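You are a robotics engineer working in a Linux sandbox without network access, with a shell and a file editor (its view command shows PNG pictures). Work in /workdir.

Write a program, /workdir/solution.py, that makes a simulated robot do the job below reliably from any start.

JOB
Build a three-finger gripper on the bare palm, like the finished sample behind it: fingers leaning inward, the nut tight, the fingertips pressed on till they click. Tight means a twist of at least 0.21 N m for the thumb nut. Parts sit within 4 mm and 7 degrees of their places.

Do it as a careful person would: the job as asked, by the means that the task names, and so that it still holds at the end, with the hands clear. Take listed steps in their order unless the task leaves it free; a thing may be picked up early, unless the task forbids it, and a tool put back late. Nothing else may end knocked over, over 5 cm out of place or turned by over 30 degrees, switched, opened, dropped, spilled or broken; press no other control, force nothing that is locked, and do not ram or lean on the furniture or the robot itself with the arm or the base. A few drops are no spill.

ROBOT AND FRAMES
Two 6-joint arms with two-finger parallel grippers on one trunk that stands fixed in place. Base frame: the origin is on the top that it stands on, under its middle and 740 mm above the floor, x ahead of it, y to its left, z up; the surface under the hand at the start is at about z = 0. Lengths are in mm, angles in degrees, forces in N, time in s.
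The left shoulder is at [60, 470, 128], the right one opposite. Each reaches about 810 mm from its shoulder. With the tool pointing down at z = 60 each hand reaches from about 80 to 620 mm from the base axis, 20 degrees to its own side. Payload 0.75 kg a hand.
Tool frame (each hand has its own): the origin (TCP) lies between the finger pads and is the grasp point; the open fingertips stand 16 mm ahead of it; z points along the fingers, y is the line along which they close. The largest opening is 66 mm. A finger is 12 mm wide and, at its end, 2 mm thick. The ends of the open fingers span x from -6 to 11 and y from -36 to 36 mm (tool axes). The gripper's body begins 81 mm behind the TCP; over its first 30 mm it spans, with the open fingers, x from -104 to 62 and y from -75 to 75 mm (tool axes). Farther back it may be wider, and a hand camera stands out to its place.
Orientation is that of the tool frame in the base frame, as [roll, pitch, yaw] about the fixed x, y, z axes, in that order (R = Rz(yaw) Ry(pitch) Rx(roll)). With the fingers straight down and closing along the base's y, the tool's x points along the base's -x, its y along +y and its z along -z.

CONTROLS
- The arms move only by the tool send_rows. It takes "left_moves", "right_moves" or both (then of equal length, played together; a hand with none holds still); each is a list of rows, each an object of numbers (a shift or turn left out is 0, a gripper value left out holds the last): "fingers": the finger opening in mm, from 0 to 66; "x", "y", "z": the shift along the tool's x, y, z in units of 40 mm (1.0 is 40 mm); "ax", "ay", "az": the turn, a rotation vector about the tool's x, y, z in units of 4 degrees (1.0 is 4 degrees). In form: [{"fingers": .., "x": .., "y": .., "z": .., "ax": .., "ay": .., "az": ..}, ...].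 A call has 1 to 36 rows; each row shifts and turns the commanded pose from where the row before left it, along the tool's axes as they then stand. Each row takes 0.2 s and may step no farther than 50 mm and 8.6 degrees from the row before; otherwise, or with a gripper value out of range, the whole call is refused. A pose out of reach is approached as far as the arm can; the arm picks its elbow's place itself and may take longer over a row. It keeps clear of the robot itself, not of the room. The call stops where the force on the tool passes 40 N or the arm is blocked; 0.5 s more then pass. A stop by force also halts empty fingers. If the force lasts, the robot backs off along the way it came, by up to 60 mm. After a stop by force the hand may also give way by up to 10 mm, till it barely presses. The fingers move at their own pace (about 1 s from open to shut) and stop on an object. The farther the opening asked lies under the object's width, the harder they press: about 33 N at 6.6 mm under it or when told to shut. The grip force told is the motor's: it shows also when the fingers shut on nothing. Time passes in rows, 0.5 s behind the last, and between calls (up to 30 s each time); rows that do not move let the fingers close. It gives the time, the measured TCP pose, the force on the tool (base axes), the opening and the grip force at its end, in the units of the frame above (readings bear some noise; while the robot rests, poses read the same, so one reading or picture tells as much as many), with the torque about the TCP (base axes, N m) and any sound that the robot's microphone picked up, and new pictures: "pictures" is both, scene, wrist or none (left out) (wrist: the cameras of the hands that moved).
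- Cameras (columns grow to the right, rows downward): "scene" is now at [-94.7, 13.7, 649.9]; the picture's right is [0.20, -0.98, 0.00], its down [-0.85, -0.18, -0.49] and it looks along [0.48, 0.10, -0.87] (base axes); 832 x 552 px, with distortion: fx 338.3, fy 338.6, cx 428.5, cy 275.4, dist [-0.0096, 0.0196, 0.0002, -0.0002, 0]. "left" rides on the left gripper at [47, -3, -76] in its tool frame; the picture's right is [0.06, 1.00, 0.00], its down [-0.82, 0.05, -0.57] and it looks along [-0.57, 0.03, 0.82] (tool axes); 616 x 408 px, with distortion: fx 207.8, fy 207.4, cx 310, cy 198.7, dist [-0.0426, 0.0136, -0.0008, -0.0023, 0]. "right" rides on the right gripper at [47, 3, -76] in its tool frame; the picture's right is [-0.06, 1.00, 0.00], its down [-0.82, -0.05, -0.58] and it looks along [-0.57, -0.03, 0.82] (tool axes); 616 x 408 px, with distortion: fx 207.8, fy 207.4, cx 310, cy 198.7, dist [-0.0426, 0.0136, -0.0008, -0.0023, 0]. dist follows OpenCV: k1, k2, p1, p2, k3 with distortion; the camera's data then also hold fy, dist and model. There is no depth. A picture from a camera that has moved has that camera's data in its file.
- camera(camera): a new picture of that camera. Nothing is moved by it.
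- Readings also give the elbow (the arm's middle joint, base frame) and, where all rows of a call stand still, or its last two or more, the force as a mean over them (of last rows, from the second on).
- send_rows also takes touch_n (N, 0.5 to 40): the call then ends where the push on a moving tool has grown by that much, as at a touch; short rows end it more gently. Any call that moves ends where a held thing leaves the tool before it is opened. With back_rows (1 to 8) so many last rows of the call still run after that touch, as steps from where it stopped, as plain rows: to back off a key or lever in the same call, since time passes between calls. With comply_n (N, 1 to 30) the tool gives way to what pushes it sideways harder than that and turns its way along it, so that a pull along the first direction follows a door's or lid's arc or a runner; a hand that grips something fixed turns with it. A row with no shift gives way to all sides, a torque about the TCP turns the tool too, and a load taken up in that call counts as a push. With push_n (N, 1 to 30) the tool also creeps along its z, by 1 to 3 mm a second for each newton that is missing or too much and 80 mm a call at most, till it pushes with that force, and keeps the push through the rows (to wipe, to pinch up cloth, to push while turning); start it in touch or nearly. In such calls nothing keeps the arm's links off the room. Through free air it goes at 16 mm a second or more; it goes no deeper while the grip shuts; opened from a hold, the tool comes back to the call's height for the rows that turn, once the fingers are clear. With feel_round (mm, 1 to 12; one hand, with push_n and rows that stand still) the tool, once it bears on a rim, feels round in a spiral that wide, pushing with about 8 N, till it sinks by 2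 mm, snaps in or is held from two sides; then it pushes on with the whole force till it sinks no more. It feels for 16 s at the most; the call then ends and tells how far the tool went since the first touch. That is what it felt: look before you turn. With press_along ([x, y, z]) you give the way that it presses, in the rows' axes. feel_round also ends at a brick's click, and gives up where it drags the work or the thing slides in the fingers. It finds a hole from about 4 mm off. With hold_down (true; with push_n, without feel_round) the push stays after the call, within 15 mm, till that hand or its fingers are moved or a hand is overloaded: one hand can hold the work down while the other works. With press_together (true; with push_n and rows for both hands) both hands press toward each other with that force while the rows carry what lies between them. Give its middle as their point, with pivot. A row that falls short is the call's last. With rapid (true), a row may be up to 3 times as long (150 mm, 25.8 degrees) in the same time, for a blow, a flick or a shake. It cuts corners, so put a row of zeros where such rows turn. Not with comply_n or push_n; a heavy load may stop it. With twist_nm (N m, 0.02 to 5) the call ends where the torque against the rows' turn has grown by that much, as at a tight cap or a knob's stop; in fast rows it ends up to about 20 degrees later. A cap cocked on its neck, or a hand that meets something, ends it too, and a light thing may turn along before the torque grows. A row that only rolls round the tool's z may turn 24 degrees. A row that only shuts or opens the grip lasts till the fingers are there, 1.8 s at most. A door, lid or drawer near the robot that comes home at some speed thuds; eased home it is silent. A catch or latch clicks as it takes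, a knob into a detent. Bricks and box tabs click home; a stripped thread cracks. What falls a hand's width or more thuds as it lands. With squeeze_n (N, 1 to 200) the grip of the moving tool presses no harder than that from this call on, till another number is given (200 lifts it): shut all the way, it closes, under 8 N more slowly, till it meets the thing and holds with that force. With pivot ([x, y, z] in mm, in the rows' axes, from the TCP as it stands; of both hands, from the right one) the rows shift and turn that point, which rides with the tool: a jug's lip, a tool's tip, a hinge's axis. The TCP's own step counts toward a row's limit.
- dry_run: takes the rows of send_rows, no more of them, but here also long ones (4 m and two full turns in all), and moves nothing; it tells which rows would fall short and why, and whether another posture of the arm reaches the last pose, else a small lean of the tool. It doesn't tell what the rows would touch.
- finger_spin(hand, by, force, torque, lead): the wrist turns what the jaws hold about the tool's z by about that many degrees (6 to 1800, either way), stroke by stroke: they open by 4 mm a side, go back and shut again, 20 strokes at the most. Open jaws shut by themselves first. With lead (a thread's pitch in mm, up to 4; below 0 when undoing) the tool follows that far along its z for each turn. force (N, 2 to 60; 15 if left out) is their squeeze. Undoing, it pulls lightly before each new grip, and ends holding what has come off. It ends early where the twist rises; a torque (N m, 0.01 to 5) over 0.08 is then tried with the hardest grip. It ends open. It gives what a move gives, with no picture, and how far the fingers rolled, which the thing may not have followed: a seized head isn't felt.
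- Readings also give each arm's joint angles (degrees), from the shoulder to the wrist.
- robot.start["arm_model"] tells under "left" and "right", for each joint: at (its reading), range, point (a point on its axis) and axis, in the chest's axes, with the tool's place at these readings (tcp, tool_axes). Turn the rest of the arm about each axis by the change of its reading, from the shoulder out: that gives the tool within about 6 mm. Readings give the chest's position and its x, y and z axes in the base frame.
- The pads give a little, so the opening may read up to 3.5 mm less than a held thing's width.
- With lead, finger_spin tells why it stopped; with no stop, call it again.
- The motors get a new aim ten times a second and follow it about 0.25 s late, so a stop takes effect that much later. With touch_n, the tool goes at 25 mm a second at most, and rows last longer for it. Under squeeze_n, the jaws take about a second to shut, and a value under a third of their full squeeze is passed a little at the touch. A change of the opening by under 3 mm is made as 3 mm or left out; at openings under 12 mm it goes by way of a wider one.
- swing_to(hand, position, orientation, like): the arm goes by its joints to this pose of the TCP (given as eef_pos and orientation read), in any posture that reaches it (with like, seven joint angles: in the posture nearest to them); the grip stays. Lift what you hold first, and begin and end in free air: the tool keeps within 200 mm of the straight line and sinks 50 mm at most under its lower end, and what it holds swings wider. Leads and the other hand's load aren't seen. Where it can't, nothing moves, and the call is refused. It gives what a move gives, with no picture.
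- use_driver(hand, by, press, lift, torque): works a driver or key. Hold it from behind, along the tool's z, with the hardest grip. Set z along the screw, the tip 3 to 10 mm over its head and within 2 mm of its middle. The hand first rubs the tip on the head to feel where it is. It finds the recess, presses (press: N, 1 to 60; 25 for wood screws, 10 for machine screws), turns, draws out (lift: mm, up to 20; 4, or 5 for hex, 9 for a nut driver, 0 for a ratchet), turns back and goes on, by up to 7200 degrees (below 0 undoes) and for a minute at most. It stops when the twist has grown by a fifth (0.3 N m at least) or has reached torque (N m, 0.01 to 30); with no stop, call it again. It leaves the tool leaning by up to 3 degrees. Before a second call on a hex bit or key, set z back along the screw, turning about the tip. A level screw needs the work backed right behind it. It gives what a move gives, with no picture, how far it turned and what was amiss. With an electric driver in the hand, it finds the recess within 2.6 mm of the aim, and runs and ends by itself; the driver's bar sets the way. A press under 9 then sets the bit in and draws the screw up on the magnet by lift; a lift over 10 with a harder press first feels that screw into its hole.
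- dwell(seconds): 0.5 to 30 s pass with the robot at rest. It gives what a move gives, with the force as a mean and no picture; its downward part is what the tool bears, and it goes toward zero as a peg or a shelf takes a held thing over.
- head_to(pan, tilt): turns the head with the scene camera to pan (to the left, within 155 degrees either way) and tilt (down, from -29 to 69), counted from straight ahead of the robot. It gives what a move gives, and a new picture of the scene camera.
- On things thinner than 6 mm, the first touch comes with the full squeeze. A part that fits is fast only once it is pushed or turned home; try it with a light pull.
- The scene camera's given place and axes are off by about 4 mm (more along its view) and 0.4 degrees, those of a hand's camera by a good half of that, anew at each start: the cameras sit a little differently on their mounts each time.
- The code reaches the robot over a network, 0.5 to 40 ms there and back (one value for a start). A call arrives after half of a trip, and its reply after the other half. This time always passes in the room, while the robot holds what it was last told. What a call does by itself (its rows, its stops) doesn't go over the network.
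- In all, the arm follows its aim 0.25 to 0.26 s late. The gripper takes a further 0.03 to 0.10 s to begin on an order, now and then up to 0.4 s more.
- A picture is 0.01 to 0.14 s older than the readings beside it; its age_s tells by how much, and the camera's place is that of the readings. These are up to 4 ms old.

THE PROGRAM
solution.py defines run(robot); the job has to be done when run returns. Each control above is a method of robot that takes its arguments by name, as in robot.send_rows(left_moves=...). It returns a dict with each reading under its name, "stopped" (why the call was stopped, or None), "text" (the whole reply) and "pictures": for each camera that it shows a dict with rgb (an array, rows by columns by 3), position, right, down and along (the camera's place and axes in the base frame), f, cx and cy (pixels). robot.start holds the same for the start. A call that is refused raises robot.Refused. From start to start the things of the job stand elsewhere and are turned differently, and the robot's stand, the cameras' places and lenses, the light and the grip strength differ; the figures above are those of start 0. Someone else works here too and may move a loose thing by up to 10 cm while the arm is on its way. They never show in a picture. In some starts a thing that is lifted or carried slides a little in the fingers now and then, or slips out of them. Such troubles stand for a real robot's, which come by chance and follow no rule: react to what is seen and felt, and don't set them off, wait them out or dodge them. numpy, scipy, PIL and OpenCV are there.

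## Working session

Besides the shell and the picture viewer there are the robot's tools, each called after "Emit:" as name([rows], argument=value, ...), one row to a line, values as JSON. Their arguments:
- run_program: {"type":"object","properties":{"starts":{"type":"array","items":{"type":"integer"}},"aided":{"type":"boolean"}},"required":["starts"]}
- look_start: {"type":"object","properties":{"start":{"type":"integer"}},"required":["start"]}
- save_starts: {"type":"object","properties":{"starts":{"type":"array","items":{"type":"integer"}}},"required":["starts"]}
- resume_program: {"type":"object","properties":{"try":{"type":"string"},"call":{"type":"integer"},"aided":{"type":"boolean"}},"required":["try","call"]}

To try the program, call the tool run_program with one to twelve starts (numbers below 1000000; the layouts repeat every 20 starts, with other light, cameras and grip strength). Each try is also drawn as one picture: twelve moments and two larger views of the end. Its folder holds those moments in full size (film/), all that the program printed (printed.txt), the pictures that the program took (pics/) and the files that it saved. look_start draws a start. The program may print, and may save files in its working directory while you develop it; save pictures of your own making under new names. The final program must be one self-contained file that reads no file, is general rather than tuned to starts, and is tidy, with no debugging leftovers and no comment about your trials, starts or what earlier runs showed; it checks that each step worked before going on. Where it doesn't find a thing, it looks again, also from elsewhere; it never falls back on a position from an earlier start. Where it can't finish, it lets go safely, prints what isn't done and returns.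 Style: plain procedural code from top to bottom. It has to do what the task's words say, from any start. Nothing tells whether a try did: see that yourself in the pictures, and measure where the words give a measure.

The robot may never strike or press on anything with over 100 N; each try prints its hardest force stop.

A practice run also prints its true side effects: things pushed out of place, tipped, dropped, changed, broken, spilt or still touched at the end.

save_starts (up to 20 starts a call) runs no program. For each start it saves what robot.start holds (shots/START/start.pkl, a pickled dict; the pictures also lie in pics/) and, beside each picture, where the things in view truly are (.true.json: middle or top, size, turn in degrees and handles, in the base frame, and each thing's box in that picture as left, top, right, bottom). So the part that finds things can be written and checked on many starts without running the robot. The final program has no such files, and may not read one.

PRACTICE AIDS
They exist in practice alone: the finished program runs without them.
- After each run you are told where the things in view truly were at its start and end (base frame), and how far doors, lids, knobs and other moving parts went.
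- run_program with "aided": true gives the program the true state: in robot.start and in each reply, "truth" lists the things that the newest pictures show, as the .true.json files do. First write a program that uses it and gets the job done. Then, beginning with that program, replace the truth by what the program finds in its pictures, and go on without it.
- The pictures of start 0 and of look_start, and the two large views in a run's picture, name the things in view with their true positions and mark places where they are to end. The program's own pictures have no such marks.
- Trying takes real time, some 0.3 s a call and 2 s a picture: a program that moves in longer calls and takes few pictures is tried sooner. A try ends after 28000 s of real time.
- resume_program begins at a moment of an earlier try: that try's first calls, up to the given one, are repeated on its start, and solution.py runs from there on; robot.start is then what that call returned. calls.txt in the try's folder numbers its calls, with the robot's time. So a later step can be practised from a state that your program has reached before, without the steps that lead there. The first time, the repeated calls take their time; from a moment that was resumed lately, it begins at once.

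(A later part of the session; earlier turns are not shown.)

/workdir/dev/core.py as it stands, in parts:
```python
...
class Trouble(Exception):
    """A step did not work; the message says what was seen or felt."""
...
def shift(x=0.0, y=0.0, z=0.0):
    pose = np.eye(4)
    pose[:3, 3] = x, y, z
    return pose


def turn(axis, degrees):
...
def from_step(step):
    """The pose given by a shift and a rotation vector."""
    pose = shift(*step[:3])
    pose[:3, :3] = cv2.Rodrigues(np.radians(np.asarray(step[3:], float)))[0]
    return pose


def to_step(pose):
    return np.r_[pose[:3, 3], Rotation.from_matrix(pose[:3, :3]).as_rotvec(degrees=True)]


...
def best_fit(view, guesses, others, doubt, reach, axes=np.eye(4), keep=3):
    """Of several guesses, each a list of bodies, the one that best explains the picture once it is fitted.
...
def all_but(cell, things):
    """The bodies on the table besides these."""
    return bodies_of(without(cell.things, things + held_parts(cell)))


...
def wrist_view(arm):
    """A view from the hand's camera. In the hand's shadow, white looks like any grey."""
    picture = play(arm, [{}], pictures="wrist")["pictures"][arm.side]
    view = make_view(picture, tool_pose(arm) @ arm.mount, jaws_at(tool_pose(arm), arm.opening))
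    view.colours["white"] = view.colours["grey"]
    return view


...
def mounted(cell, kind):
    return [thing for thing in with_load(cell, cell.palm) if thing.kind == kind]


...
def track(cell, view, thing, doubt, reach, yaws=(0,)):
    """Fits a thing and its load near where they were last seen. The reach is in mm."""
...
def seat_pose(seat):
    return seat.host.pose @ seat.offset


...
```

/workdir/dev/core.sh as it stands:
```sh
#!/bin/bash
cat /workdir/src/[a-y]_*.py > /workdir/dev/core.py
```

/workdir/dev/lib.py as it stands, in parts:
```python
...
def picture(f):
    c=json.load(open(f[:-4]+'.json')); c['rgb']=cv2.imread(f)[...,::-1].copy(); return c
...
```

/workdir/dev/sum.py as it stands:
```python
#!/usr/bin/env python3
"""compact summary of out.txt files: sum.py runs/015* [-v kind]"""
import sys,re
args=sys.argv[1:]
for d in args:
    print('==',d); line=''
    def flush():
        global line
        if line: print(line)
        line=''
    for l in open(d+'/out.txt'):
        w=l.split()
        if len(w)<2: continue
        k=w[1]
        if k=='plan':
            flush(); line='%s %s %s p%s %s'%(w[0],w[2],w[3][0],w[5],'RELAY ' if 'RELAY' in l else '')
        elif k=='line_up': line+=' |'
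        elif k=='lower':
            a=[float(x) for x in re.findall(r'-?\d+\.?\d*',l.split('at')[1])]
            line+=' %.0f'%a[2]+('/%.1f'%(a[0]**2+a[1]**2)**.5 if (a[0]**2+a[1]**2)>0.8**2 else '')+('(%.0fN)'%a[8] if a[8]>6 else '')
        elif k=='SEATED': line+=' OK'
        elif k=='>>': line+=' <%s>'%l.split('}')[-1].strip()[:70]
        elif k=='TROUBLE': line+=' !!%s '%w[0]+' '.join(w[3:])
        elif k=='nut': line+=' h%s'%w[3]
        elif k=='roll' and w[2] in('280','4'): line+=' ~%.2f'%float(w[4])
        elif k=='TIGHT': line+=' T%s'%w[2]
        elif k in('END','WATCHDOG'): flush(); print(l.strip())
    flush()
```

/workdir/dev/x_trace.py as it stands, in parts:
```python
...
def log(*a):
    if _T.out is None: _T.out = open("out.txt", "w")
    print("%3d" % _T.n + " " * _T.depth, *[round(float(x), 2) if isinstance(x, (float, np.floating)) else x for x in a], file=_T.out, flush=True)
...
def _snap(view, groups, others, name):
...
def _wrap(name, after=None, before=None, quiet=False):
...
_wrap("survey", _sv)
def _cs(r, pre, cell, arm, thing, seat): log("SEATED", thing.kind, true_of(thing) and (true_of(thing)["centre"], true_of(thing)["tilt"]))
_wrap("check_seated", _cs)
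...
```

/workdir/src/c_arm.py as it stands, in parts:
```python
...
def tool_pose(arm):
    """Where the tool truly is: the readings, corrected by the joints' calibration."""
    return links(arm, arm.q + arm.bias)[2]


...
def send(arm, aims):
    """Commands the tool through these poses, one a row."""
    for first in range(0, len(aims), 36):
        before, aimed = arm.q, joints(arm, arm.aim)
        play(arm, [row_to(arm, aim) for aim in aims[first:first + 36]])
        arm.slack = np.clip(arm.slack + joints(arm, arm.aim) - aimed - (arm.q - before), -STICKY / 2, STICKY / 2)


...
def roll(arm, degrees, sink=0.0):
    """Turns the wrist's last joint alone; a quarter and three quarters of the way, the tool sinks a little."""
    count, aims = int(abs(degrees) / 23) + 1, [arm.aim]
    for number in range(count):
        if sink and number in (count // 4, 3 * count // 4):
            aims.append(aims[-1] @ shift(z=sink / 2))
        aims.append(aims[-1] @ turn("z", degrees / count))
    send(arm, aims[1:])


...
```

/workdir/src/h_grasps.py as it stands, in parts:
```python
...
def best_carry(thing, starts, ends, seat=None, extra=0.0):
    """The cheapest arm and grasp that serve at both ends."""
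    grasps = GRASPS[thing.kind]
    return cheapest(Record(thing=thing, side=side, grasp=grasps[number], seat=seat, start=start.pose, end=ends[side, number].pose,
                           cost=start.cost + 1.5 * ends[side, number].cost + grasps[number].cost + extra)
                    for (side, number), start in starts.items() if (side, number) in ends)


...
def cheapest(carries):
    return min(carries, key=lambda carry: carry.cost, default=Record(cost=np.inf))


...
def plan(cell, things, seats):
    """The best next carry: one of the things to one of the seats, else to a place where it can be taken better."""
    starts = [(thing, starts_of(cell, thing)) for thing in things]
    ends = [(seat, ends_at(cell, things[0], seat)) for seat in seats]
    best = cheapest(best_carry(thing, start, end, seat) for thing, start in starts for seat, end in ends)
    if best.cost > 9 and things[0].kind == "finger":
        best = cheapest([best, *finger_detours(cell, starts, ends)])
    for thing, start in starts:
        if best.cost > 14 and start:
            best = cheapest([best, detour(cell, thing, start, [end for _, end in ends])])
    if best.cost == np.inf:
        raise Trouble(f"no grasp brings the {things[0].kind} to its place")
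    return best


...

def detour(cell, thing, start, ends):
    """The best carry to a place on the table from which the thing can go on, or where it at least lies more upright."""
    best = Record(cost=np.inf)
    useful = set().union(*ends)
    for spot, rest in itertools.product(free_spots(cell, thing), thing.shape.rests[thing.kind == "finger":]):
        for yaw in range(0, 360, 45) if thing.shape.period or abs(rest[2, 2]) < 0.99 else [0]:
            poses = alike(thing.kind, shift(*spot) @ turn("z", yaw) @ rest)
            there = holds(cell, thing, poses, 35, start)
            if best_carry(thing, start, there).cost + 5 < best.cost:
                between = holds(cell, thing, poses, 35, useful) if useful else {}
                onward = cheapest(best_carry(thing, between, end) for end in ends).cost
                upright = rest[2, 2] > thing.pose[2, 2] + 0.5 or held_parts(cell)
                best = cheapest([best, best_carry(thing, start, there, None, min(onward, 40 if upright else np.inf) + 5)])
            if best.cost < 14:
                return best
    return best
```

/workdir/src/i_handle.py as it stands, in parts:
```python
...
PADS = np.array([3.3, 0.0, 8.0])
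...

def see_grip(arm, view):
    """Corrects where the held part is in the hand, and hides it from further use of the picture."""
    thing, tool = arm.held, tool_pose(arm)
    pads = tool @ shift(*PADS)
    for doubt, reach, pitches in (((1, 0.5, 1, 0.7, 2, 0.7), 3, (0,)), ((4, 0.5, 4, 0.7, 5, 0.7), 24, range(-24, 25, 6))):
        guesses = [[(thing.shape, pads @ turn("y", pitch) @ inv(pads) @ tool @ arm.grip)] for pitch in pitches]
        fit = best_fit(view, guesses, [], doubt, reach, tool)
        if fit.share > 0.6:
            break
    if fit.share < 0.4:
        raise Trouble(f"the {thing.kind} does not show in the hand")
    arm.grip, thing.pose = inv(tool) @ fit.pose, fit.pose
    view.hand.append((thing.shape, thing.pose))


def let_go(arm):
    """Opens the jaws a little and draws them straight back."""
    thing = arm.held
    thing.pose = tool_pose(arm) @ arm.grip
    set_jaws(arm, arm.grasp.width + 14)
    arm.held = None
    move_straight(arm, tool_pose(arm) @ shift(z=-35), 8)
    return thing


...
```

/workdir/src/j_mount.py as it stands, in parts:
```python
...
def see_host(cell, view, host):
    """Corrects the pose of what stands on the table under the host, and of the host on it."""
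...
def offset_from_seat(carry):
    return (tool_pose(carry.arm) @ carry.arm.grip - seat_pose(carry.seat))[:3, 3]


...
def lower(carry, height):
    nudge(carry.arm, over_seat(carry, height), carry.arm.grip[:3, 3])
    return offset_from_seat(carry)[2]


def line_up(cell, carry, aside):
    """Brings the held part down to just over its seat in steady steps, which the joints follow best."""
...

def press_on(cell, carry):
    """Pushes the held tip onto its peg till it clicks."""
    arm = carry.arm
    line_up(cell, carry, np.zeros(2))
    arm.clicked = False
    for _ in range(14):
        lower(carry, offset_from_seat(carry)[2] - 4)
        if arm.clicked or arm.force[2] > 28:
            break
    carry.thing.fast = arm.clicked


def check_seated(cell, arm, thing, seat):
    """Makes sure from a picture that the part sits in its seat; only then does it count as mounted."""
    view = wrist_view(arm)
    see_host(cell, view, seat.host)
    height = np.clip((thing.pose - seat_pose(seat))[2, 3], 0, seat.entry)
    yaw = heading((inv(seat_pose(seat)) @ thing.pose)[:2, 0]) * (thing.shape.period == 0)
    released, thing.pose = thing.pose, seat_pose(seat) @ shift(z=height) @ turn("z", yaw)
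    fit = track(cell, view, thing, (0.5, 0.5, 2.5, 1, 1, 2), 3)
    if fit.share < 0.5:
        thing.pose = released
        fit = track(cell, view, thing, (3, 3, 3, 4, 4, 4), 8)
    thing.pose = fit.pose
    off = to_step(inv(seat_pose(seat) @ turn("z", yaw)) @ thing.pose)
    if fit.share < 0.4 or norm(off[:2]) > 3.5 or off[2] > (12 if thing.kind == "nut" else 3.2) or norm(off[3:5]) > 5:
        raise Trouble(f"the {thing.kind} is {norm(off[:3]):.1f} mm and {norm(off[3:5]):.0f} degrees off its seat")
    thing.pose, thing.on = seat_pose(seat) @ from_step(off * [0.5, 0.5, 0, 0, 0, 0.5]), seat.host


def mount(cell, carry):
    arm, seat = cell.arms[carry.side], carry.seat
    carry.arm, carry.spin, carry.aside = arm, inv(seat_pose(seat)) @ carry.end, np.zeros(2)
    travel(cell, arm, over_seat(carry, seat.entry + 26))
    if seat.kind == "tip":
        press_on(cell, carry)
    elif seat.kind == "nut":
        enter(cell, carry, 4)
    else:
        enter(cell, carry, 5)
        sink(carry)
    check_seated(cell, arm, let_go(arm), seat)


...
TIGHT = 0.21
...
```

Emit:
run_program(starts=[0,2,6,14,17], aided=true)

```text
start 0: the program ran to its end; ended at 731 s after 531 calls; force stops 0; side effects: none; picture: runs/016_start0/film.png
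truly, at the start (base frame, mm): gripper palm middle [280.0, -63.0, 48.0], turned -68.0 degrees; clamp plate middle [207.0, 264.0, 11.0], turned 74.0 degrees; knuckle middle [124.0, 85.0, 19.0], turned -113.0 degrees; gripper finger middle [452.0, -229.0, 55.0], turned -67.0 degrees; knuckle middle [424.0, -93.0, 19.0], turned -142.0 degrees; gripper finger middle [474.0, -280.0, 55.0], turned -67.0 degrees; knuckle middle [437.0, 77.0, 19.0], turned -81.0 degrees; gripper finger middle [496.0, -330.0, 55.0], turned -67.0 degrees; thumb nut middle [348.0, 185.0, 8.0], turned -125.0 degrees; rubber fingertip middle [330.0, -201.0, 14.0], turned -76.0 degrees; rubber fingertip middle [319.0, -298.0, 14.0], turned 113.0 degrees; rubber fingertip middle [190.0, -228.0, 14.0], turned -124.0 degrees; finger holder middle [475.0, -283.0, 12.0], turned -67.0 degrees
truly, at the end (base frame, mm): gripper palm middle [282.0, -68.0, 48.0], turned -73.0 degrees; clamp plate middle [281.0, -67.0, 69.0], turned 121.0 degrees; knuckle middle [252.0, -40.0, 65.0], turned 137.0 degrees; gripper finger middle [271.0, -111.0, 115.0], turned -104.0 degrees; knuckle middle [272.0, -107.0, 65.0], turned -104.0 degrees; gripper finger middle [248.0, -37.0, 115.0], turned 136.0 degrees; knuckle middle [320.0, -56.0, 65.0], turned 17.0 degrees; gripper finger middle [325.0, -55.0, 115.0], turned 15.0 degrees; thumb nut middle [282.0, -68.0, 87.0], turned -171.0 degrees; rubber fingertip middle [273.0, -104.0, 168.0], turned -43.0 degrees; rubber fingertip middle [317.0, -57.0, 168.0], turned 172.0 degrees; rubber fingertip middle [254.0, -43.0, 168.0], turned -122.0 degrees; finger holder middle [472.0, -285.0, 12.0], turned -66.0 degrees; safety goggles middle [640.0, -590.0, 37.0],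 turned -77.0 degrees; calculator middle [640.0, 490.0, 10.0], turned -91.0 degrees
Trouble: the knuckle does not go in

start 2: the program ran to its end; ended at 635 s after 435 calls; force stops 0; side effects: none; picture: runs/016_start2/film.png
truly, at the start (base frame, mm): gripper palm middle [269.0, -64.0, 48.0], turned -94.0 degrees; clamp plate middle [436.0, 101.0, 11.0], turned 141.0 degrees; knuckle middle [429.0, 182.0, 19.0], turned -47.0 degrees; gripper finger middle [489.0, -68.0, 55.0], turned -87.0 degrees; knuckle middle [388.0, 9.0, 19.0], turned -123.0 degrees; gripper finger middle [492.0, -123.0, 55.0], turned -87.0 degrees; knuckle middle [268.0, 321.0, 19.0], turned -96.0 degrees; gripper finger middle [495.0, -178.0, 55.0], turned -87.0 degrees; thumb nut middle [329.0, 127.0, 8.0], turned -44.0 degrees; rubber fingertip middle [134.0, -132.0, 14.0], turned 37.0 degrees; rubber fingertip middle [201.0, -240.0, 14.0], turned 15.0 degrees; rubber fingertip middle [137.0, -274.0, 14.0], turned -90.0 degrees; finger holder middle [492.0, -127.0, 12.0], turned -87.0 degrees
truly, at the end (base frame, mm): gripper palm middle [268.0, -63.0, 48.0], turned -101.0 degrees; clamp plate middle [268.0, -63.0, 69.0], turned 113.0 degrees; knuckle middle [307.0, -71.0, 65.0], turned -11.0 degrees; gripper finger middle [253.0, -21.0, 115.0], turned 109.0 degrees; knuckle middle [241.0, -94.0, 65.0], turned -131.0 degrees; gripper finger middle [312.0, -72.0, 115.0], turned -9.0 degrees; knuckle middle [255.0, -26.0, 65.0], turned 109.0 degrees; gripper finger middle [238.0, -97.0, 115.0], turned -131.0 degrees; thumb nut middle [268.0, -63.0, 87.0], turned -91.0 degrees; rubber fingertip middle [244.0, -91.0, 168.0], turned 13.0 degrees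; rubber fingertip middle [303.0, -70.0, 168.0], turned -6.0 degrees; rubber fingertip middle [256.0, -29.0, 168.0], turned -131.0 degrees; safety goggles middle [640.0, -540.0, 37.0], turned -77.0 degrees
Trouble: the knuckle is not where it was seen

start 6: the program ran to its end; ended at 667 s after 433 calls; force stops 0; side effects: none; picture: runs/016_start6/film.png
truly, at the start (base frame, mm): gripper palm middle [166.0, -17.0, 48.0], turned -69.0 degrees; clamp plate middle [-103.0, 290.0, 11.0], turned 152.0 degrees; knuckle middle [38.0, -176.0, 19.0], turned -122.0 degrees; gripper finger middle [318.0, -156.0, 9.0], turned 70.0 degrees; knuckle middle [323.0, -38.0, 19.0], turned -147.0 degrees; gripper finger middle [285.0, -258.0, 55.0], turned -118.0 degrees; knuckle middle [315.0, 277.0, 19.0], turned -138.0 degrees; gripper finger middle [260.0, -307.0, 55.0], turned -118.0 degrees; thumb nut middle [81.0, 227.0, 8.0], turned -161.0 degrees; rubber fingertip middle [31.0, -104.0, 14.0], turned -125.0 degrees; rubber fingertip middle [105.0, -136.0, 14.0], turned 121.0 degrees; rubber fingertip middle [76.0, -255.0, 14.0], turned -35.0 degrees; finger holder middle [284.0, -261.0, 12.0], turned -118.0 degrees
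truly, at the end (base frame, mm): gripper palm middle [168.0, -19.0, 48.0], turned -74.0 degrees; clamp plate middle [167.0, -19.0, 69.0], turned -147.0 degrees; knuckle middle [206.0, -8.0, 65.0], turned 16.0 degrees; gripper finger middle [157.0, -63.0, 115.0], turned -104.0 degrees; knuckle middle [158.0, -58.0, 65.0], turned -103.0 degrees; gripper finger middle [210.0, -7.0, 115.0], turned 17.0 degrees; knuckle middle [138.0, 9.0, 65.0], turned 136.0 degrees; gripper finger middle [135.0, 12.0, 115.0], turned 135.0 degrees; thumb nut middle [168.0, -19.0, 87.0], turned 123.0 degrees; rubber fingertip middle [141.0, 6.0, 168.0], turned -19.0 degrees; rubber fingertip middle [202.0, -9.0, 168.0], turned 120.0 degrees; rubber fingertip middle [159.0, -55.0, 168.0], turned -49.0 degrees; safety goggles middle [490.0, -540.0, 37.0], turned -77.0 degrees; finger holder middle [284.0, -261.0, 12.0], turned -118.0 degrees; calculator middle [490.0, 540.0, 10.0], turned -91.0 degrees

start 14: the program ran to its end; ended at 644 s after 444 calls; force stops 0; side effects: none; picture: runs/016_start14/film.png
truly, at the start (base frame, mm): gripper palm middle [293.0, 17.0, 48.0], turned -66.0 degrees; clamp plate middle [253.0, 284.0, 11.0], turned -88.0 degrees; knuckle middle [1.0, 185.0, 19.0], turned -78.0 degrees; gripper finger middle [320.0, -153.0, 55.0], turned -88.0 degrees; knuckle middle [355.0, 431.0, 19.0], turned -145.0 degrees; gripper finger middle [323.0, -208.0, 55.0], turned -88.0 degrees; knuckle middle [167.0, 34.0, 19.0], turned -100.0 degrees; gripper finger middle [325.0, -263.0, 55.0], turned -88.0 degrees; thumb nut middle [347.0, 226.0, 8.0], turned -86.0 degrees; rubber fingertip middle [202.0, -104.0, 14.0], turned -95.0 degrees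; rubber fingertip middle [248.0, -172.0, 14.0], turned -21.0 degrees; rubber fingertip middle [108.0, -151.0, 14.0], turned -152.0 degrees; finger holder middle [323.0, -212.0, 12.0], turned -88.0 degrees; safety goggles middle [590.0, -490.0, 37.0], turned -77.0 degrees
truly, at the end (base frame, mm): gripper palm middle [290.0, 18.0, 48.0], turned -70.0 degrees; clamp plate middle [291.0, 19.0, 69.0], turned -101.0 degrees; knuckle middle [328.0, 33.0, 65.0], turned 20.0 degrees; gripper finger middle [281.0, -26.0, 115.0], turned -100.0 degrees; knuckle middle [259.0, 44.0, 65.0], turned 140.0 degrees; gripper finger middle [332.0, 34.0, 115.0], turned 19.0 degrees; knuckle middle [282.0, -21.0, 65.0], turned -100.0 degrees; gripper finger middle [256.0, 47.0, 115.0], turned 140.0 degrees; thumb nut middle [290.0, 18.0, 87.0], turned 170.0 degrees; rubber fingertip middle [324.0, 31.0, 168.0], turned -61.0 degrees; rubber fingertip middle [263.0, 42.0, 168.0], turned -61.0 degrees; rubber fingertip middle [283.0, -18.0, 168.0], turned 152.0 degrees; safety goggles middle [590.0, -490.0, 37.0], turned -77.0 degrees; finger holder middle [321.0, -212.0, 12.0], turned -88.0 degrees; calculator middle [590.0, 590.0, 10.0], turned -91.0 degrees
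Trouble: the plate is not where it was seen

start 17: the program ran to its end; ended at 316 s after 218 calls; force stops 0; side effects: none; picture: runs/016_start17/film.png
truly, at the start (base frame, mm): gripper palm middle [269.0, -121.0, 48.0], turned -65.0 degrees; clamp plate middle [294.0, 171.0, 11.0], turned -63.0 degrees; knuckle middle [256.0, 61.0, 19.0], turned -59.0 degrees; gripper finger middle [393.0, -257.0, 55.0], turned -94.0 degrees; knuckle middle [421.0, -6.0, 19.0], turned -144.0 degrees; gripper finger middle [390.0, -312.0, 55.0], turned -94.0 degrees; knuckle middle [195.0, 20.0, 19.0], turned -115.0 degrees; gripper finger middle [386.0, -367.0, 55.0], turned -94.0 degrees; thumb nut middle [332.0, 36.0, 8.0], turned -25.0 degrees; rubber fingertip middle [323.0, -243.0, 14.0], turned -65.0 degrees; rubber fingertip middle [316.0, -292.0, 14.0], turned -91.0 degrees; rubber fingertip middle [95.0, -325.0, 14.0], turned -72.0 degrees; finger holder middle [389.0, -316.0, 12.0], turned -94.0 degrees; calculator middle [590.0, 440.0, 10.0], turned -91.0 degrees
truly, at the end (base frame, mm): gripper palm middle [269.0, -121.0, 48.0], turned -65.0 degrees; clamp plate middle [270.0, -121.0, 69.0], turned -127.0 degrees; knuckle middle [236.0, -98.0, 65.0], turned 145.0 degrees; gripper finger middle [393.0, -257.0, 55.0], turned -94.0 degrees; knuckle middle [306.0, -104.0, 65.0], turned 25.0 degrees; gripper finger middle [390.0, -312.0, 55.0], turned -94.0 degrees; knuckle middle [266.0, -161.0, 65.0], turned -95.0 degrees; gripper finger middle [386.0, -367.0, 55.0], turned -94.0 degrees; thumb nut middle [332.0, 36.0, 8.0], turned -25.0 degrees; rubber fingertip middle [323.0, -243.0, 14.0], turned -65.0 degrees; rubber fingertip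 middle [316.0, -292.0, 14.0], turned -91.0 degrees; rubber fingertip middle [95.0, -325.0, 14.0], turned -72.0 degrees; finger holder middle [389.0, -316.0, 12.0], turned -94.0 degrees; safety goggles middle [590.0, -640.0, 37.0], turned -77.0 degrees; calculator middle [590.0, 440.0, 10.0], turned -91.0 degrees
Trouble: the plate is 16.3 mm and 5 degrees off its seat
Trouble: no grasp brings the plate to its place
Trouble: no grasp brings the plate to its place
Trouble: no grasp brings the plate to its place
Trouble: no grasp brings the plate to its place
Trouble: no grasp brings the plate to its place
Trouble: no grasp brings the plate to its place
Trouble: no grasp brings the plate to its place
Trouble: no grasp brings the plate to its place
Trouble: no grasp brings the plate to its place
Trouble: no grasp brings the plate to its place
Trouble: no grasp brings the plate to its place
Trouble: no grasp brings the plate to its place
```

```bash
cd /workdir; python3 dev/sum.py runs/016_* | cut -c1-700
```

```text
== runs/016_start0
29 knuckle r p0  | 25 16/1.0 13/1.4 11 7 1 -0(18N) OK
55 knuckle r p0  | 23 19 15 8 3 1(15N) OK
83 knuckle r p-45  | 19/1.1 14 11 11/0.9 10/1.3 10/1.1 10(9N) | 23 18/2.0 14/1.2 12 11(6N) 11(6N) 11(9N) 11(8N) | 24/0.9 18 14/1.2 12/0.9 11 11(8N) 11(10N) 11(9N) | 25/1.8 18/1.5 13/1.2 11 11(6N) 11/1.0(6N) 11/1.0(7N) 11/0.9(8N) | 24/2.0 18/1.6 14/1.6 14/2.5 11/1.8 11/1.7 11/1.7(9N) 11/1.9(10N) | 24/1.4 18/1.5 16 13/0.9 11 11(9N) 11(10N) 11(10N) | 24/0.8 18/1.0 13/1.2 11 11(10N) 11(9N) 11(11N) | 27 20/1.0 15/2.2 13/1.7 11/1.1 11/1.1 10/1.2(10N) 11/1.0(10N) 11/1.0(7N) | 24/2.0 17 13/1.3 11/1.2(6N) 10/1.5(9N) 10/1.6(8N) 11/1.8(9N) !!211 mount : the knuckle does not go in
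216 knuckle r p-45  | 21 14 8/0.9 2 0/1.4(14N) OK
229 plate l p15  | 43 42 39/0.8 37/0.9 31 26 20 14 11 4 1 1(8N) OK
262 nut l p15  | 30 24 17 11 OK h8.43 ~0.04 ~0.03 ~-0.02 h5.85 ~0.03 ~0.00 ~0.02 h2.85 ~0.01 ~0.21 ~0.41 ~0.41 T0.38 h0.79
359 finger r p0  | 29 25/0.9 21 16 12/0.8 4 -1(12N) OK
386 finger r p0  | 26 19 11 4 -1 OK
412 finger r p0  | 28 25 24 15 9/1.2 4/1.2 -0 OK
440 tip r p0  | 22 18 10 8 7 5/0.9(6N) 4(8N) 3(12N) 2(9N) <heard: snap> -1(11N) OK
469 tip r p0  | 20/0.9 17/0.8 11/1.1 10/0.9 9/0.8 7(7N) 6(9N) 6/1.7(8N) <heard: snap> 2/0.8(7N) OK
500 tip r p0  | 19 13/1.0 12 10 8 8/1.3 6/1.1 6(9N) 5/1.1(11N) <heard: snap> 1(10N) OK
531 END real 701s clock 730.8
== runs/016_start14
29 knuckle r p0  | 25 18/0.8 13 12/2.0 12/1.9 12/1.5(7N) 7 1 0(11N) OK
59 knuckle l p0  | 20 16/1.1 11/1.0 5 0 0(9N) OK
85 knuckle l p0  | 25/1.0 18 14 10 4 -1(8N) OK
110 plate l p0  !!113 pick : the plate is not where it was seen
120 plate l p0  | 46 36/1.0 35/1.2 29/1.3 23 17 11/0.9 5 1 1 1/0.9(11N) OK
150 nut l p0  | 29 20/0.9 19/1.1 19/1.1 15 12 7 OK h7.39 ~-0.00 ~0.04 ~0.07 h4.35 ~0.06 ~0.03 ~0.01 h1.77 ~0.04 ~0.07 ~0.14 ~0.11 ~0.14 ~0.21 ~0.29 ~0.41 ~0.44 T0.4 h-0.06
253 finger r p0  | 29/0.9 22/1.1 21 15/1.5 11 10 4 -1 OK
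284 finger r p-15  | 30/1.0 21/2.3 20/1.8 20/0.9 14/1.5 13/1.6 9 5 3/1.3 2/1.6(15N) OK
317 finger r p-15  | 30 21/1.5 21 17 13/0.8 6 1 -1 OK
347 tip l p15  | 20/1.7 16/1.0 9/0.9 8 8/1.6 6/1.2 5 3/1.9 3/2.6(8N) 2/1.7(15N) <heard: snap> -2(14N) OK
381 tip r p15  | 26 22 16/0.9 10 9 8 7/2.1 6 5 4/1.1(11N) <heard: snap> -0(13N) OK
413 tip r p15  | 18/0.8 10/1.3 9/1.6 8/1.3 8 6 5/0.8(7N) 5(7N) 5/1.4(6N) 4(9N) <heard: snap> 0(10N) OK
444 END real 625s clock 644.0
== runs/016_start17
29 knuckle r p0  | 23 18/0.8 15/1.4 13 10(15N) 10(16N) 10(15N) 10(17N) | 25/1.8 17/1.3 16/1.5 14/1.3 11/1.1(16N) 11/1.2(14N) 11/1.2(14N) 11/1.2(14N) | 25 18/1.1 15/1.4 13 10(16N) | 25/1.2 18/1.3 14/1.1 9/0.9 4/1.4 -2/1.4(6N) OK
90 knuckle r p0  | 26 19 14 9 2 -0(10N) OK
117 knuckle r p15  | 24/1.6 18 13/1.7 12/1.7 8 -0 -1(11N) OK
146 plate l p30  | 39/3.0 41/3.6 38 37 36 32(7N) 30/1.0 22/1.7(14N) !!174 check_seated : the plate is 16.3 mm and 5 degrees off its seat !!181 plan : no grasp brings the plate to its place !!186 plan : no grasp brings the plate to its place !!191 plan : no grasp brings the plate to its place !!194 plan : no grasp brings the plate to its place !!197 plan : no grasp brings the plate to its place !!200 plan : no grasp brings the plate to its place !!203 plan : no grasp brings the plate to its place !!206 plan : no grasp brings the plate to its place !!209 plan : no grasp brings the plate to its place !!212 plan : no grasp brings the plate to its place !!215 plan : no grasp brings the plate to i
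218 END real 282s clock 315.6
== runs/016_start2
29 knuckle l p0  | 21 16/1.8 15 12/0.9 11/1.0 9 11 7 2 -0(15N) OK
60 knuckle r p15  | 21 14/1.0 13/1.1 11/1.9(14N) 11/2.0(15N) 11/2.0(11N) 10 6/1.0 0/1.0(15N) OK
91 knuckle l p15  !!95 pick : the knuckle is not where it was seen
102 knuckle l p15  | 19 12 9 3 1 1 2 1 1(8N) OK
130 plate l p15  | 48 40/1.2 37 33/0.9 31 24 14 8 1 0 0(10N) OK
160 nut l p15  | 22/1.0 21 15/1.2 15 12 OK h7.47 ~0.02 ~0.01 ~0.00 h4.73 ~0.03 ~0.07 ~0.05 h2.48 ~-0.01 ~0.34 ~0.45 ~0.49 T0.45 h0.5
257 finger r p0  | 31/0.9 25 19 12/1.0 5 -1(13N) OK
284 finger r p15  | 31/1.6 23 19 15 12 7 1 1(6N) OK
314 finger r p15  | 29/1.5 23/1.1 24/0.9 17 14 8 0/1.3 -2/1.6 OK
345 tip r p0  | 19 17 13 11/1.4 7/0.9 4 4 3(9N) <heard: snap> -1/0.8(6N) OK
375 tip r p0  | 22 18/0.9 13 9 7/1.0 5/0.9 5/0.9(8N) 4(9N) 4(9N) <heard: snap> -1(8N) OK
404 tip r p0  | 19/1.6 12 10 8 7(6N) 5/1.3(8N) 5/1.4 5(7N) <heard: snap> 1(7N) OK
435 END real 581s clock 635.1
== runs/016_start6
27 knuckle r p0  | 23 18/0.8 15 11/1.0(7N) 11/1.1(12N) 11/1.1(13N) 11 7/1.0 3/0.9 -1/1.0 OK
56 knuckle l p0  | 21 16/0.9 13/1.0 4/1.0 0(8N) OK
81 knuckle r p0  | 27 20 15 11/1.0 7 0 -0(16N) OK
109 plate l p0  | 49/1.3 43/1.4 42 38 34 30 24 19/0.9 11 4 2 1(10N) OK
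142 nut l p0  | 27/1.2 23 21 15 12 OK h7.57 ~0.07 ~0.04 ~0.03 h5.17 ~0.05 ~0.02 ~0.04 h2.09 ~0.03 ~0.09 ~0.15 ~0.23 ~0.31 ~0.40 T0.3 h0.65
240 finger r p105 RELAY 
259 finger r p45  | 27/0.8 20 14 8 2/0.8 1/1.3(14N) OK
286 finger r p0  | 28/0.8 23/1.1 22/1.0 22/0.8 14/1.8 9/1.4 4/1.4 -1 OK
314 finger r p0  | 30/0.9 25 23 17/0.8 10/0.9 7/1.2 -1 OK
342 tip r p0  | 19/1.0 11/1.2 8 6 5 3(10N) <heard: snap> -1(8N) OK
369 tip r p0  | 20/0.8 17 13/0.8 12 9 7 5 3(8N) 3(9N) 3(8N) 2(9N) <heard: snap> -2(11N) OK
400 tip r p0  | 21 15 12/0.9 12/0.9 9 7 5 4(9N) 3(13N) 3/1.4(8N) <heard: snap> -1(7N) OK
433 END real 648s clock 667.1
```

```bash
cd /workdir; cat > dev/rel.py <<'E'
import sys,re,numpy as np,collections
np.set_printoptions(suppress=True,precision=1)
R=collections.defaultdict(list)
for d in sys.argv[1:]:
    for l in open(d+'/out.txt'):
        w=l.split()
        if len(w)>2 and w[1]=='plan': key=(w[2],d.split('start')[1],w[0],w[3][0],w[5],w[7])
        if len(w)>2 and w[1]=='relerr':
            R[key].append([float(x) for x in re.findall(r'-?\d+\.?\d*|nan',l.split('[')[1].split(']')[0])])
for kind in('knuckle','plate','nut','finger','tip'):
    A=[(k,np.nanmean(v,0)) for k,v in R.items() if k[0]==kind]
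    if not A: continue
    M=np.array([v for k,v in A]); print(kind,len(A),'mean',np.nanmean(M,0),'sd',np.nanstd(M,0))
    print('   ',' '.join('%s:%s%s%s'%(k[1],k[3],k[4],str(v).replace('  ',' ')) for k,v in A if np.linalg.norm(v[:2])>1.0 or abs(v[2])>2))
E
python3 dev/rel.py runs/016_*; sed -n '/^146 *plan/,/^181/p' runs/016_start17/out.txt | cut -c1-190 | grep -v nudge;  sed -n '/^ 83 *plan/,/^113/p' runs/016_start0/out.txt | cut -c1-190 | grep -v nudge | head -34
```

```text
knuckle 16 mean [-0.1  0.3 -0.1] sd [0.5 0.4 0.6]
    0:r-45[-1.7 0.7 -1.5] 6:r0[0.8 1.2 0.5]
plate 5 mean [ 0.   0.  -1.1] sd [0.2 0.3 0.7]
    17:l30[ 0.4 0. -2.1]
nut 4 mean [-0.5  0.  -0.2] sd [0.5 0.3 0.8]
    
finger 12 mean [-0.2 -0.1  0.7] sd [0.7 0.6 0.9]
    0:r0[-0.9 -0.7 1. ] 14:r-15[-1.1 0.5 0.7] 2:r15[-1.5 -1.  1.9] 6:r45[ 1.1 -0.2 -0.8]
tip 12 mean [-0.4  0.2 -0.5] sd [0.9 0.4 1.2]
    0:r0[ 1.  0.1 -2.7] 0:r0[ 0.4 -0.5 -2.2] 2:r0[-0.9 0.6 0.8] 2:r0[-1.4 0.7 0.2] 6:r0[-2.  0.1 0.8] 6:r0[-1.4 0.3 0.9]
146 plan plate left pitch 30 w 23.8 cost 5.44 from [287.26 172.68  -0.03] to [ 262.69 -116.51   57.74] seat 0.9s real 196s
147 pick
150  track plate share 0.57 amt 78 cover 0.84 [-0.24  6.58 -0.19 -0.29  0.67  0.  ]
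152  track plate share 0.58 amt 79 cover 0.78 [-0.48  0.15 -0.16  0.36  0.31 -0.05]
158  grip share 0.60 amt 56 change [-0.42  1.2  -1.14] vs plan [-1.    0.39  0.51  0.05 -0.91 -0.03] open 22.4
158 mount
159  line_up
160   grip share 0.60 amt 56 change [ 0.32 -0.43 -0.13] vs plan [-0.68  0.12  0.07 -0.2  -1.04  0.12] open 22.4
160   track palm share 0.77 amt 151 cover 0.79 [ 1.81 -0.38  0.93 -0.06  0.5   0.09]
160   relerr plate [-0.93 -0.37 -0.84] host [ 4.82 -0.4  -3.47]
163   lower 45.0 at [-0.96  2.89 38.98] rot [-0.55 -0.22  0.09] F [ 2.7 -6.7  1.3]
164   grip share 0.55 amt 53 change [ 3.53 -2.64 -6.5 ] vs plan [ 2.84 -0.08 -2.64 -0.32 -7.54  0.17] open 22.4
164   track palm share 0.82 amt 142 cover 0.73 [ 0.   -0.06 -0.02 -0.16  0.02 -0.25]
164   relerr plate [ 1.66  0.37 -3.36] host [ 5.1  -0.23 -3.37]
165   lower 41.0 at [-2.5   2.53 41.42] rot [ 0.46 -0.19  0.84] F [-1.9  7.1 -0.4]
166   lower 40.0 at [-0.54  0.27 38.21] rot [-0.23 -0.59  0.1 ] F [-2.   6.4 -2.3]
167  lower 33.7 at [-0.06 -0.62 36.79] rot [ 0.01 -0.41 -0.1 ] F [-1.3 -1.2  2.2]
168  lower 35.4 at [-0.19 -0.58 35.7 ] rot [-0.07 -0.47 -0.  ] F [-2.8  4.4  0.3]
169  lower 33.0 at [-0.29 -0.38 32.41] rot [-0.2  -0.46  0.06] F [-1.1 -1.8  6.6]
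170  lower 26.4 at [-1.02  0.13 29.51] rot [-0.32 -0.31 -0.12] F [-0.9 -0.9  3.1]
171  lower 23.5 at [-1.52  0.76 22.28] rot [-0.28 -0.04 -0.31] F [-4.2  3.5 14.1]
171  let_go
174   track palm share 0.88 amt 179 cover 0.69 [ 0.02 -0.34  0.52  0.52  0.15 -0.12]
174   track plate share 0.27 amt 34 cover 0.00 [-0.98 -1.19  4.57 -1.04 -0.73 -0.01]
174   track plate share 0.29 amt 37 cover 0.00 [-4.27  2.   -6.5  -3.55 -2.79  0.03]
174   TROUBLE in check_seated : the plate is 16.3 mm and 5 degrees off its seat
174 back_off
181 survey stand 560 67 -10/0; sample* 560 67 -10/0; palm 265 -116 25/0; knuckle* 261 -165 -95/0; knuckle* 225 -89 145/0; knuckle* 309 -96 25/0; nut 325 40 0/0; holder 383 -317 87/0; finger*
 83 plan knuckle right pitch -45 w 24.2 cost 11.04 from [432.32  68.01  -0.2 ] to [320.49 -45.85  46.19] seat 0.4s real 125s
 83 pick
 86  track knuckle share 0.94 amt 102 cover 0.89 [ 1.49  2.9  -0.04  0.68  0.48  2.88]
 88  track knuckle share 0.94 amt 93 cover 0.90 [-0.54 -0.05 -0.03  0.14  0.48 -0.45]
 94  grip share 0.99 amt 73 change [-0.51 -0.91 -0.31] vs plan [ 0.93 -0.2  -1.18 -0.18 -0.43 -0.22] open 23.4
 94 mount
 97  line_up
 98   grip share 0.80 amt 56 change [-1.15 -0.56  0.43] vs plan [-0.23 -0.26 -1.75 -0.22  0.   -0.06] open 23.2
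 98   track palm share 0.91 amt 151 cover 0.63 [-2.09  0.45  0.5   0.23 -0.54 -0.39]
 98   relerr knuckle [-0.52  1.18 -1.46] host [ 1.58 -6.71  0.8 ]
101   lower 20.5 at [-0.39 -1.   18.67] rot [ 0.71 -0.11 -0.  ] F [-1.4 -1.2  0.5]
102   grip share 0.82 amt 58 change [-0.7   0.48 -1.92] vs plan [-0.87 -0.25 -1.27 -0.3  -1.92  0.04] open 23.2
102   track palm share 0.87 amt 147 cover 0.67 [ 0.45 -0.1   0.32  0.2  -0.21 -0.06]
102   relerr knuckle [-1.63  0.29 -1.03] host [ 1.26 -6.44  0.37]
103   lower 15 at [ 0.44  0.39 14.22] rot [ 0.9  -0.35 -0.59] F [-1.6 -0.7 -0.6]
104  lower 9.7 at [-0.35  0.54 10.74] rot [ 0.85 -1.11 -0.61] F [-1.4 -1.8  2.8]
105  lower 8.6 at [-0.06  0.9  10.56] rot [ 0.75 -1.14 -0.61] F [-0.4 -1.1  5. ]
106  lower 10.0 at [ 0.21  1.26 10.46] rot [ 0.13 -1.22 -0.67] F [-0.6  0.7  5.5]
107  lower 10.2 at [ 0.24  1.12 10.32] rot [-0.13 -1.38 -0.54] F [0.8 1.  5.9]
108  lower 10.4 at [ 0.17  0.7  10.16] rot [-0.21 -1.77 -0.21] F [1.3 2.6 8.9]
108  line_up
110   grip share 0.83 amt 58 change [0.02 0.28 1.23] vs plan [-0.87 -0.29 -0.97 -0.33 -0.7   0.27] open 23.2
110   track palm share 0.91 amt 148 cover 0.66 [-0.11  0.12  0.11 -0.06 -0.23  0.17]
110   relerr knuckle [-1.41  0.91 -0.47] host [ 1.31 -6.6   0.85]
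113   lower 24.1 at [ 0.37 -0.34 23.09] rot [ 0.34  0.35 -0.15] F [0.9 0.3 1.2]
```

```bash
cd /workdir; python3 dev/mont.py $(ls runs/016_start17/f1[5-7]*.jpg | grep -v f15[0-1] | head -8) $(ls runs/016_start0/f10*.jpg | head -4) -c 4 -s 0.75 -g 0.9 -o /tmp/a.png
```

```text
(no output)
```

View /tmp/a.png

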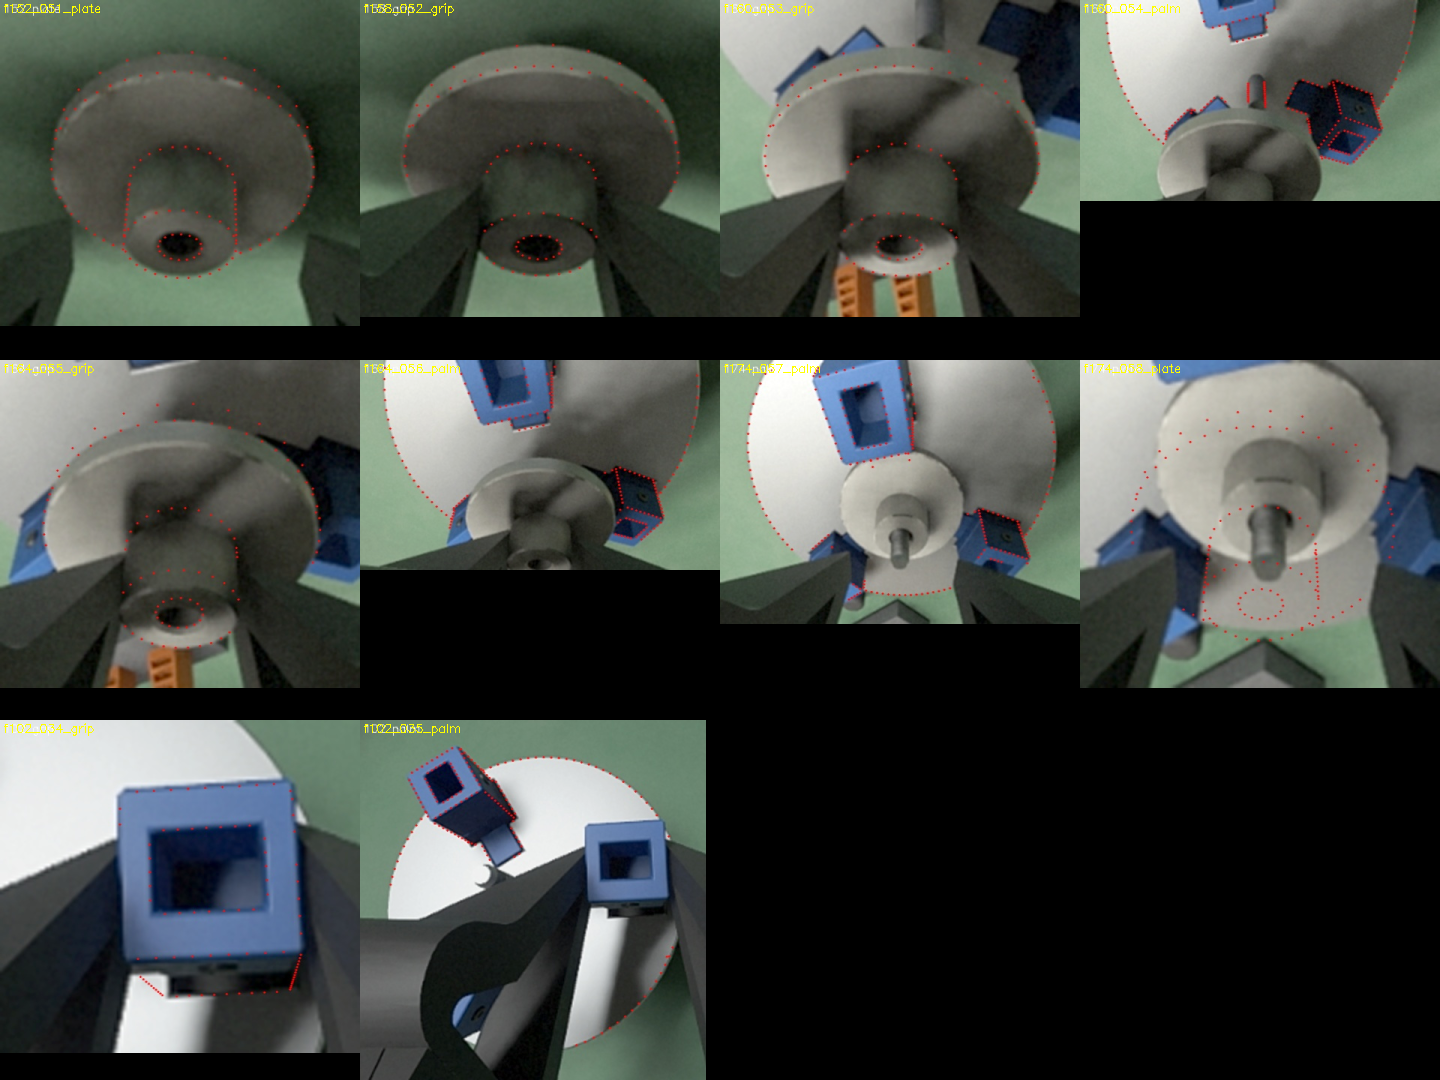

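```bash
cd /workdir; python3 - <<'E'
def sub(f,a,b,n=1):
    f='/workdir/'+f; s=open(f).read(); assert s.count(a)>=1,(f,a); open(f,'w').write(s.replace(a,b) if n==0 else s.replace(a,b,n))
def between(f,a,b,new):
    f='/workdir/'+f; s=open(f).read(); i=s.index(a); j=s.index(b,i) if b else len(s); open(f,'w').write(s[:i]+new+s[j:])
between('src/i_handle.py','def see_grip','def let_go','''def see_grip(arm, view):
    """Corrects where the held part is in the hand, and hides it from further use of the picture."""
    thing, tool = arm.held, tool_pose(arm)
    pads = tool @ shift(*PADS)
    fit = best_fit(view, [[(thing.shape, tool @ arm.grip)]], [], (1, 0.5, 1, 0.7, 2, 0.7), 3, tool)
    if fit.share < 0.7:
        guesses = [[(thing.shape, pads @ turn("y", pitch) @ inv(pads) @ tool @ arm.grip)] for pitch in range(-24, 25, 6)]
        slipped = best_fit(view, guesses, [], (4, 0.5, 4, 0.7, 5, 0.7), 24, tool, keep=5)
        fit = slipped if slipped.share > fit.share + 0.07 else fit
    if fit.share < 0.35:
        raise Trouble(f"the {thing.kind} does not show in the hand")
    arm.grip, thing.pose = inv(tool) @ fit.pose, fit.pose
    view.hand.append((thing.shape, thing.pose))


''')
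between('src/j_mount.py','def press_on','def mount','''def press_on(cell, carry):
    """Pushes the held tip onto its peg till it clicks. Only while it has missed the peg may it be lifted again."""
    arm = carry.arm
    for aside in ((0, 0), (0, 0), (1.5, 0), (-0.8, 1.3), (-0.8, -1.3)):
        line_up(cell, carry, np.array(aside))
        arm.clicked = False
        for _ in range(16):
            height = lower(carry, offset_from_seat(carry)[2] - 4)
            if arm.clicked or height < -6 or arm.force[2] > (18 if height > 7 else 30):
                break
        if arm.clicked or height < 7:
            carry.thing.fast = arm.clicked
            return
    raise Trouble("the tip does not go onto its peg")


def fit_seat(cell, view, thing, seat):
    """Looks for the part in line with the seat, at any height; says how far off the seat it is and whether it sits in it."""
    guesses = [[(thing.shape, seat_pose(seat) @ shift(z=height))] for height in range(0, int(seat.entry) + 1, 3)]
    fit = best_fit(view, guesses, all_but(cell, [thing]), (0.5, 0.5, 1.5, 1, 1, 2), 3, keep=4)
    fit.off = to_step(inv(seat_pose(seat)) @ fit.pose)
    fit.shows = fit.share > 0.42 and fit.cover > 0.5
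    highest = {"nut": 12, "tip": 7}.get(thing.kind, 3.2)
    fit.sits = fit.shows and norm(fit.off[:2]) < 3.5 and fit.off[2] < highest and norm(fit.off[3:5]) < 5
    return fit


def check_seated(cell, arm, thing, seat):
    """Makes sure from a picture that the part sits in its seat; only then does it count as mounted."""
    view = wrist_view(arm)
    see_host(cell, view, seat.host)
    fit = fit_seat(cell, view, thing, seat)
    if not fit.sits:
        thing.pose = fit.pose if fit.shows else track(cell, view, thing, (3, 3, 3, 4, 4, 4), 8).pose
        raise Trouble(f"the {thing.kind} does not sit in its seat")
    thing.pose, thing.on = seat_pose(seat) @ from_step(fit.off * [0.5, 0.5, 0, 0, 0, 0.5]), seat.host


''')
sub('src/c_arm.py','''    send(arm, aims[1:])
''','''    send(arm, aims[1:] + aims[-1:] * 4)
''')
sub('src/c_arm.py','''    """Turns the wrist's last joint alone; a quarter and three quarters of the way, the tool sinks a little."""''','''    """Turns the wrist's last joint alone, sinking twice by a little on the way, and rests for a steady reading."""''')
sub('src/j_mount.py','''    for _ in range(14):
        roll(arm, 4)
        twists.append(arm.twist - free)
        if min(twists[-2:]) > 1.3 * TIGHT and len(twists) > 1:''','''    for _ in range(20):
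        roll(arm, 3)
        twists.append(arm.twist - free)
        if min(twists[-2:]) > 1.35 * TIGHT and len(twists) > 1:''')
sub('src/h_grasps.py','if best.cost > 14 and start:','if best.cost > 8.5 and start:')
sub('src/h_grasps.py','''best_carry(thing, start, there).cost + 5 < best.cost''','''best_carry(thing, start, there).cost + 3 < best.cost''')
sub('src/h_grasps.py','''min(onward, 40 if upright else np.inf) + 5)])
            if best.cost < 14:''','''min(onward, 40 if upright else np.inf) + 3)])
            if best.cost < 8.5:''')
sub('src/h_grasps.py','''def detour(cell, thing, start, ends):
    """The best carry to a place on the table from which the thing can go on, or where it at least lies more upright."""
    best = Record(cost=np.inf)
''','''def detour(cell, thing, start, ends, best):
    """A carry to the table, if that beats the best so far: to where the thing can go on from, or at least lies more upright."""
''')
sub('src/h_grasps.py','best = cheapest([best, detour(cell, thing, start, [end for _, end in ends])])','best = detour(cell, thing, start, [end for _, end in ends], best)')
sub('dev/sum.py',"('280','4')","('280','3')")
sub('dev/x_trace.py','def _cs(','''def _fs(r, pre, cell, view, thing, seat):
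    log("seatfit", thing.kind, "share %.2f cover %.2f" % (r.share, r.cover), r.off, r.sits); _snap(view, [[(thing.shape, r.pose)]], all_but(cell, [thing]), "seat")
_wrap("fit_seat", _fs, quiet=True)
def _cs(''')
E
dev/core.sh; cd dev; export OMP_NUM_THREADS=1 OPENBLAS_NUM_THREADS=1; (timeout 500 python3 t_plan.py 0 5 11 > /tmp/p1.txt 2>&1 &  timeout 500 python3 t_plan.py 6 19 > /tmp/p2.txt 2>&1; wait); cat /tmp/p1.txt /tmp/p2.txt | cut -c1-220; cd ..; dev/mk.sh dev/x_trace.py
```

```text
{'knuckle': 156, 'finger': 240, 'plate': 11, 'nut': 26, 'tip': 52}
0 18s kR0:0 kR0:1 kL0~:5 kR0:1 pL15:2 nL15:2 fR0:1 fR0:1 fR0:1 tR0:1 tR0:1 tR0:2
5 16s kR0:1 kL30:5 kL0~:5 kR0:1 pL30:5 nL30:5 fR0:1 fR0:1 fR0:2 tR0:1 tR0:1 tR15:3
11 17s kL15:2 kR-15:4 kL15~:6 kR0:1 pR0:0 nR15:2 fR0:0 fR0:1 fR0:2 tR0:1 tR0:2 tR15:3
{'knuckle': 156, 'finger': 240, 'plate': 11, 'nut': 26, 'tip': 52}
6 34s kR0:0 kR0:1 kL0:2 pL0:0 nL0:1 fR90~:29 fR45:15 fR0:1 fR0:1 tR0:1 tR0:1 tR0:2
19 20s kL0:0 kL0:1 kL0:1 pL0:0 nL0:1 fL-15:3 fR30:4 fL0^:8 fR30:4 tL0:1 tL15:2 tR0~:6 tL0:2
1663 solution.py
```

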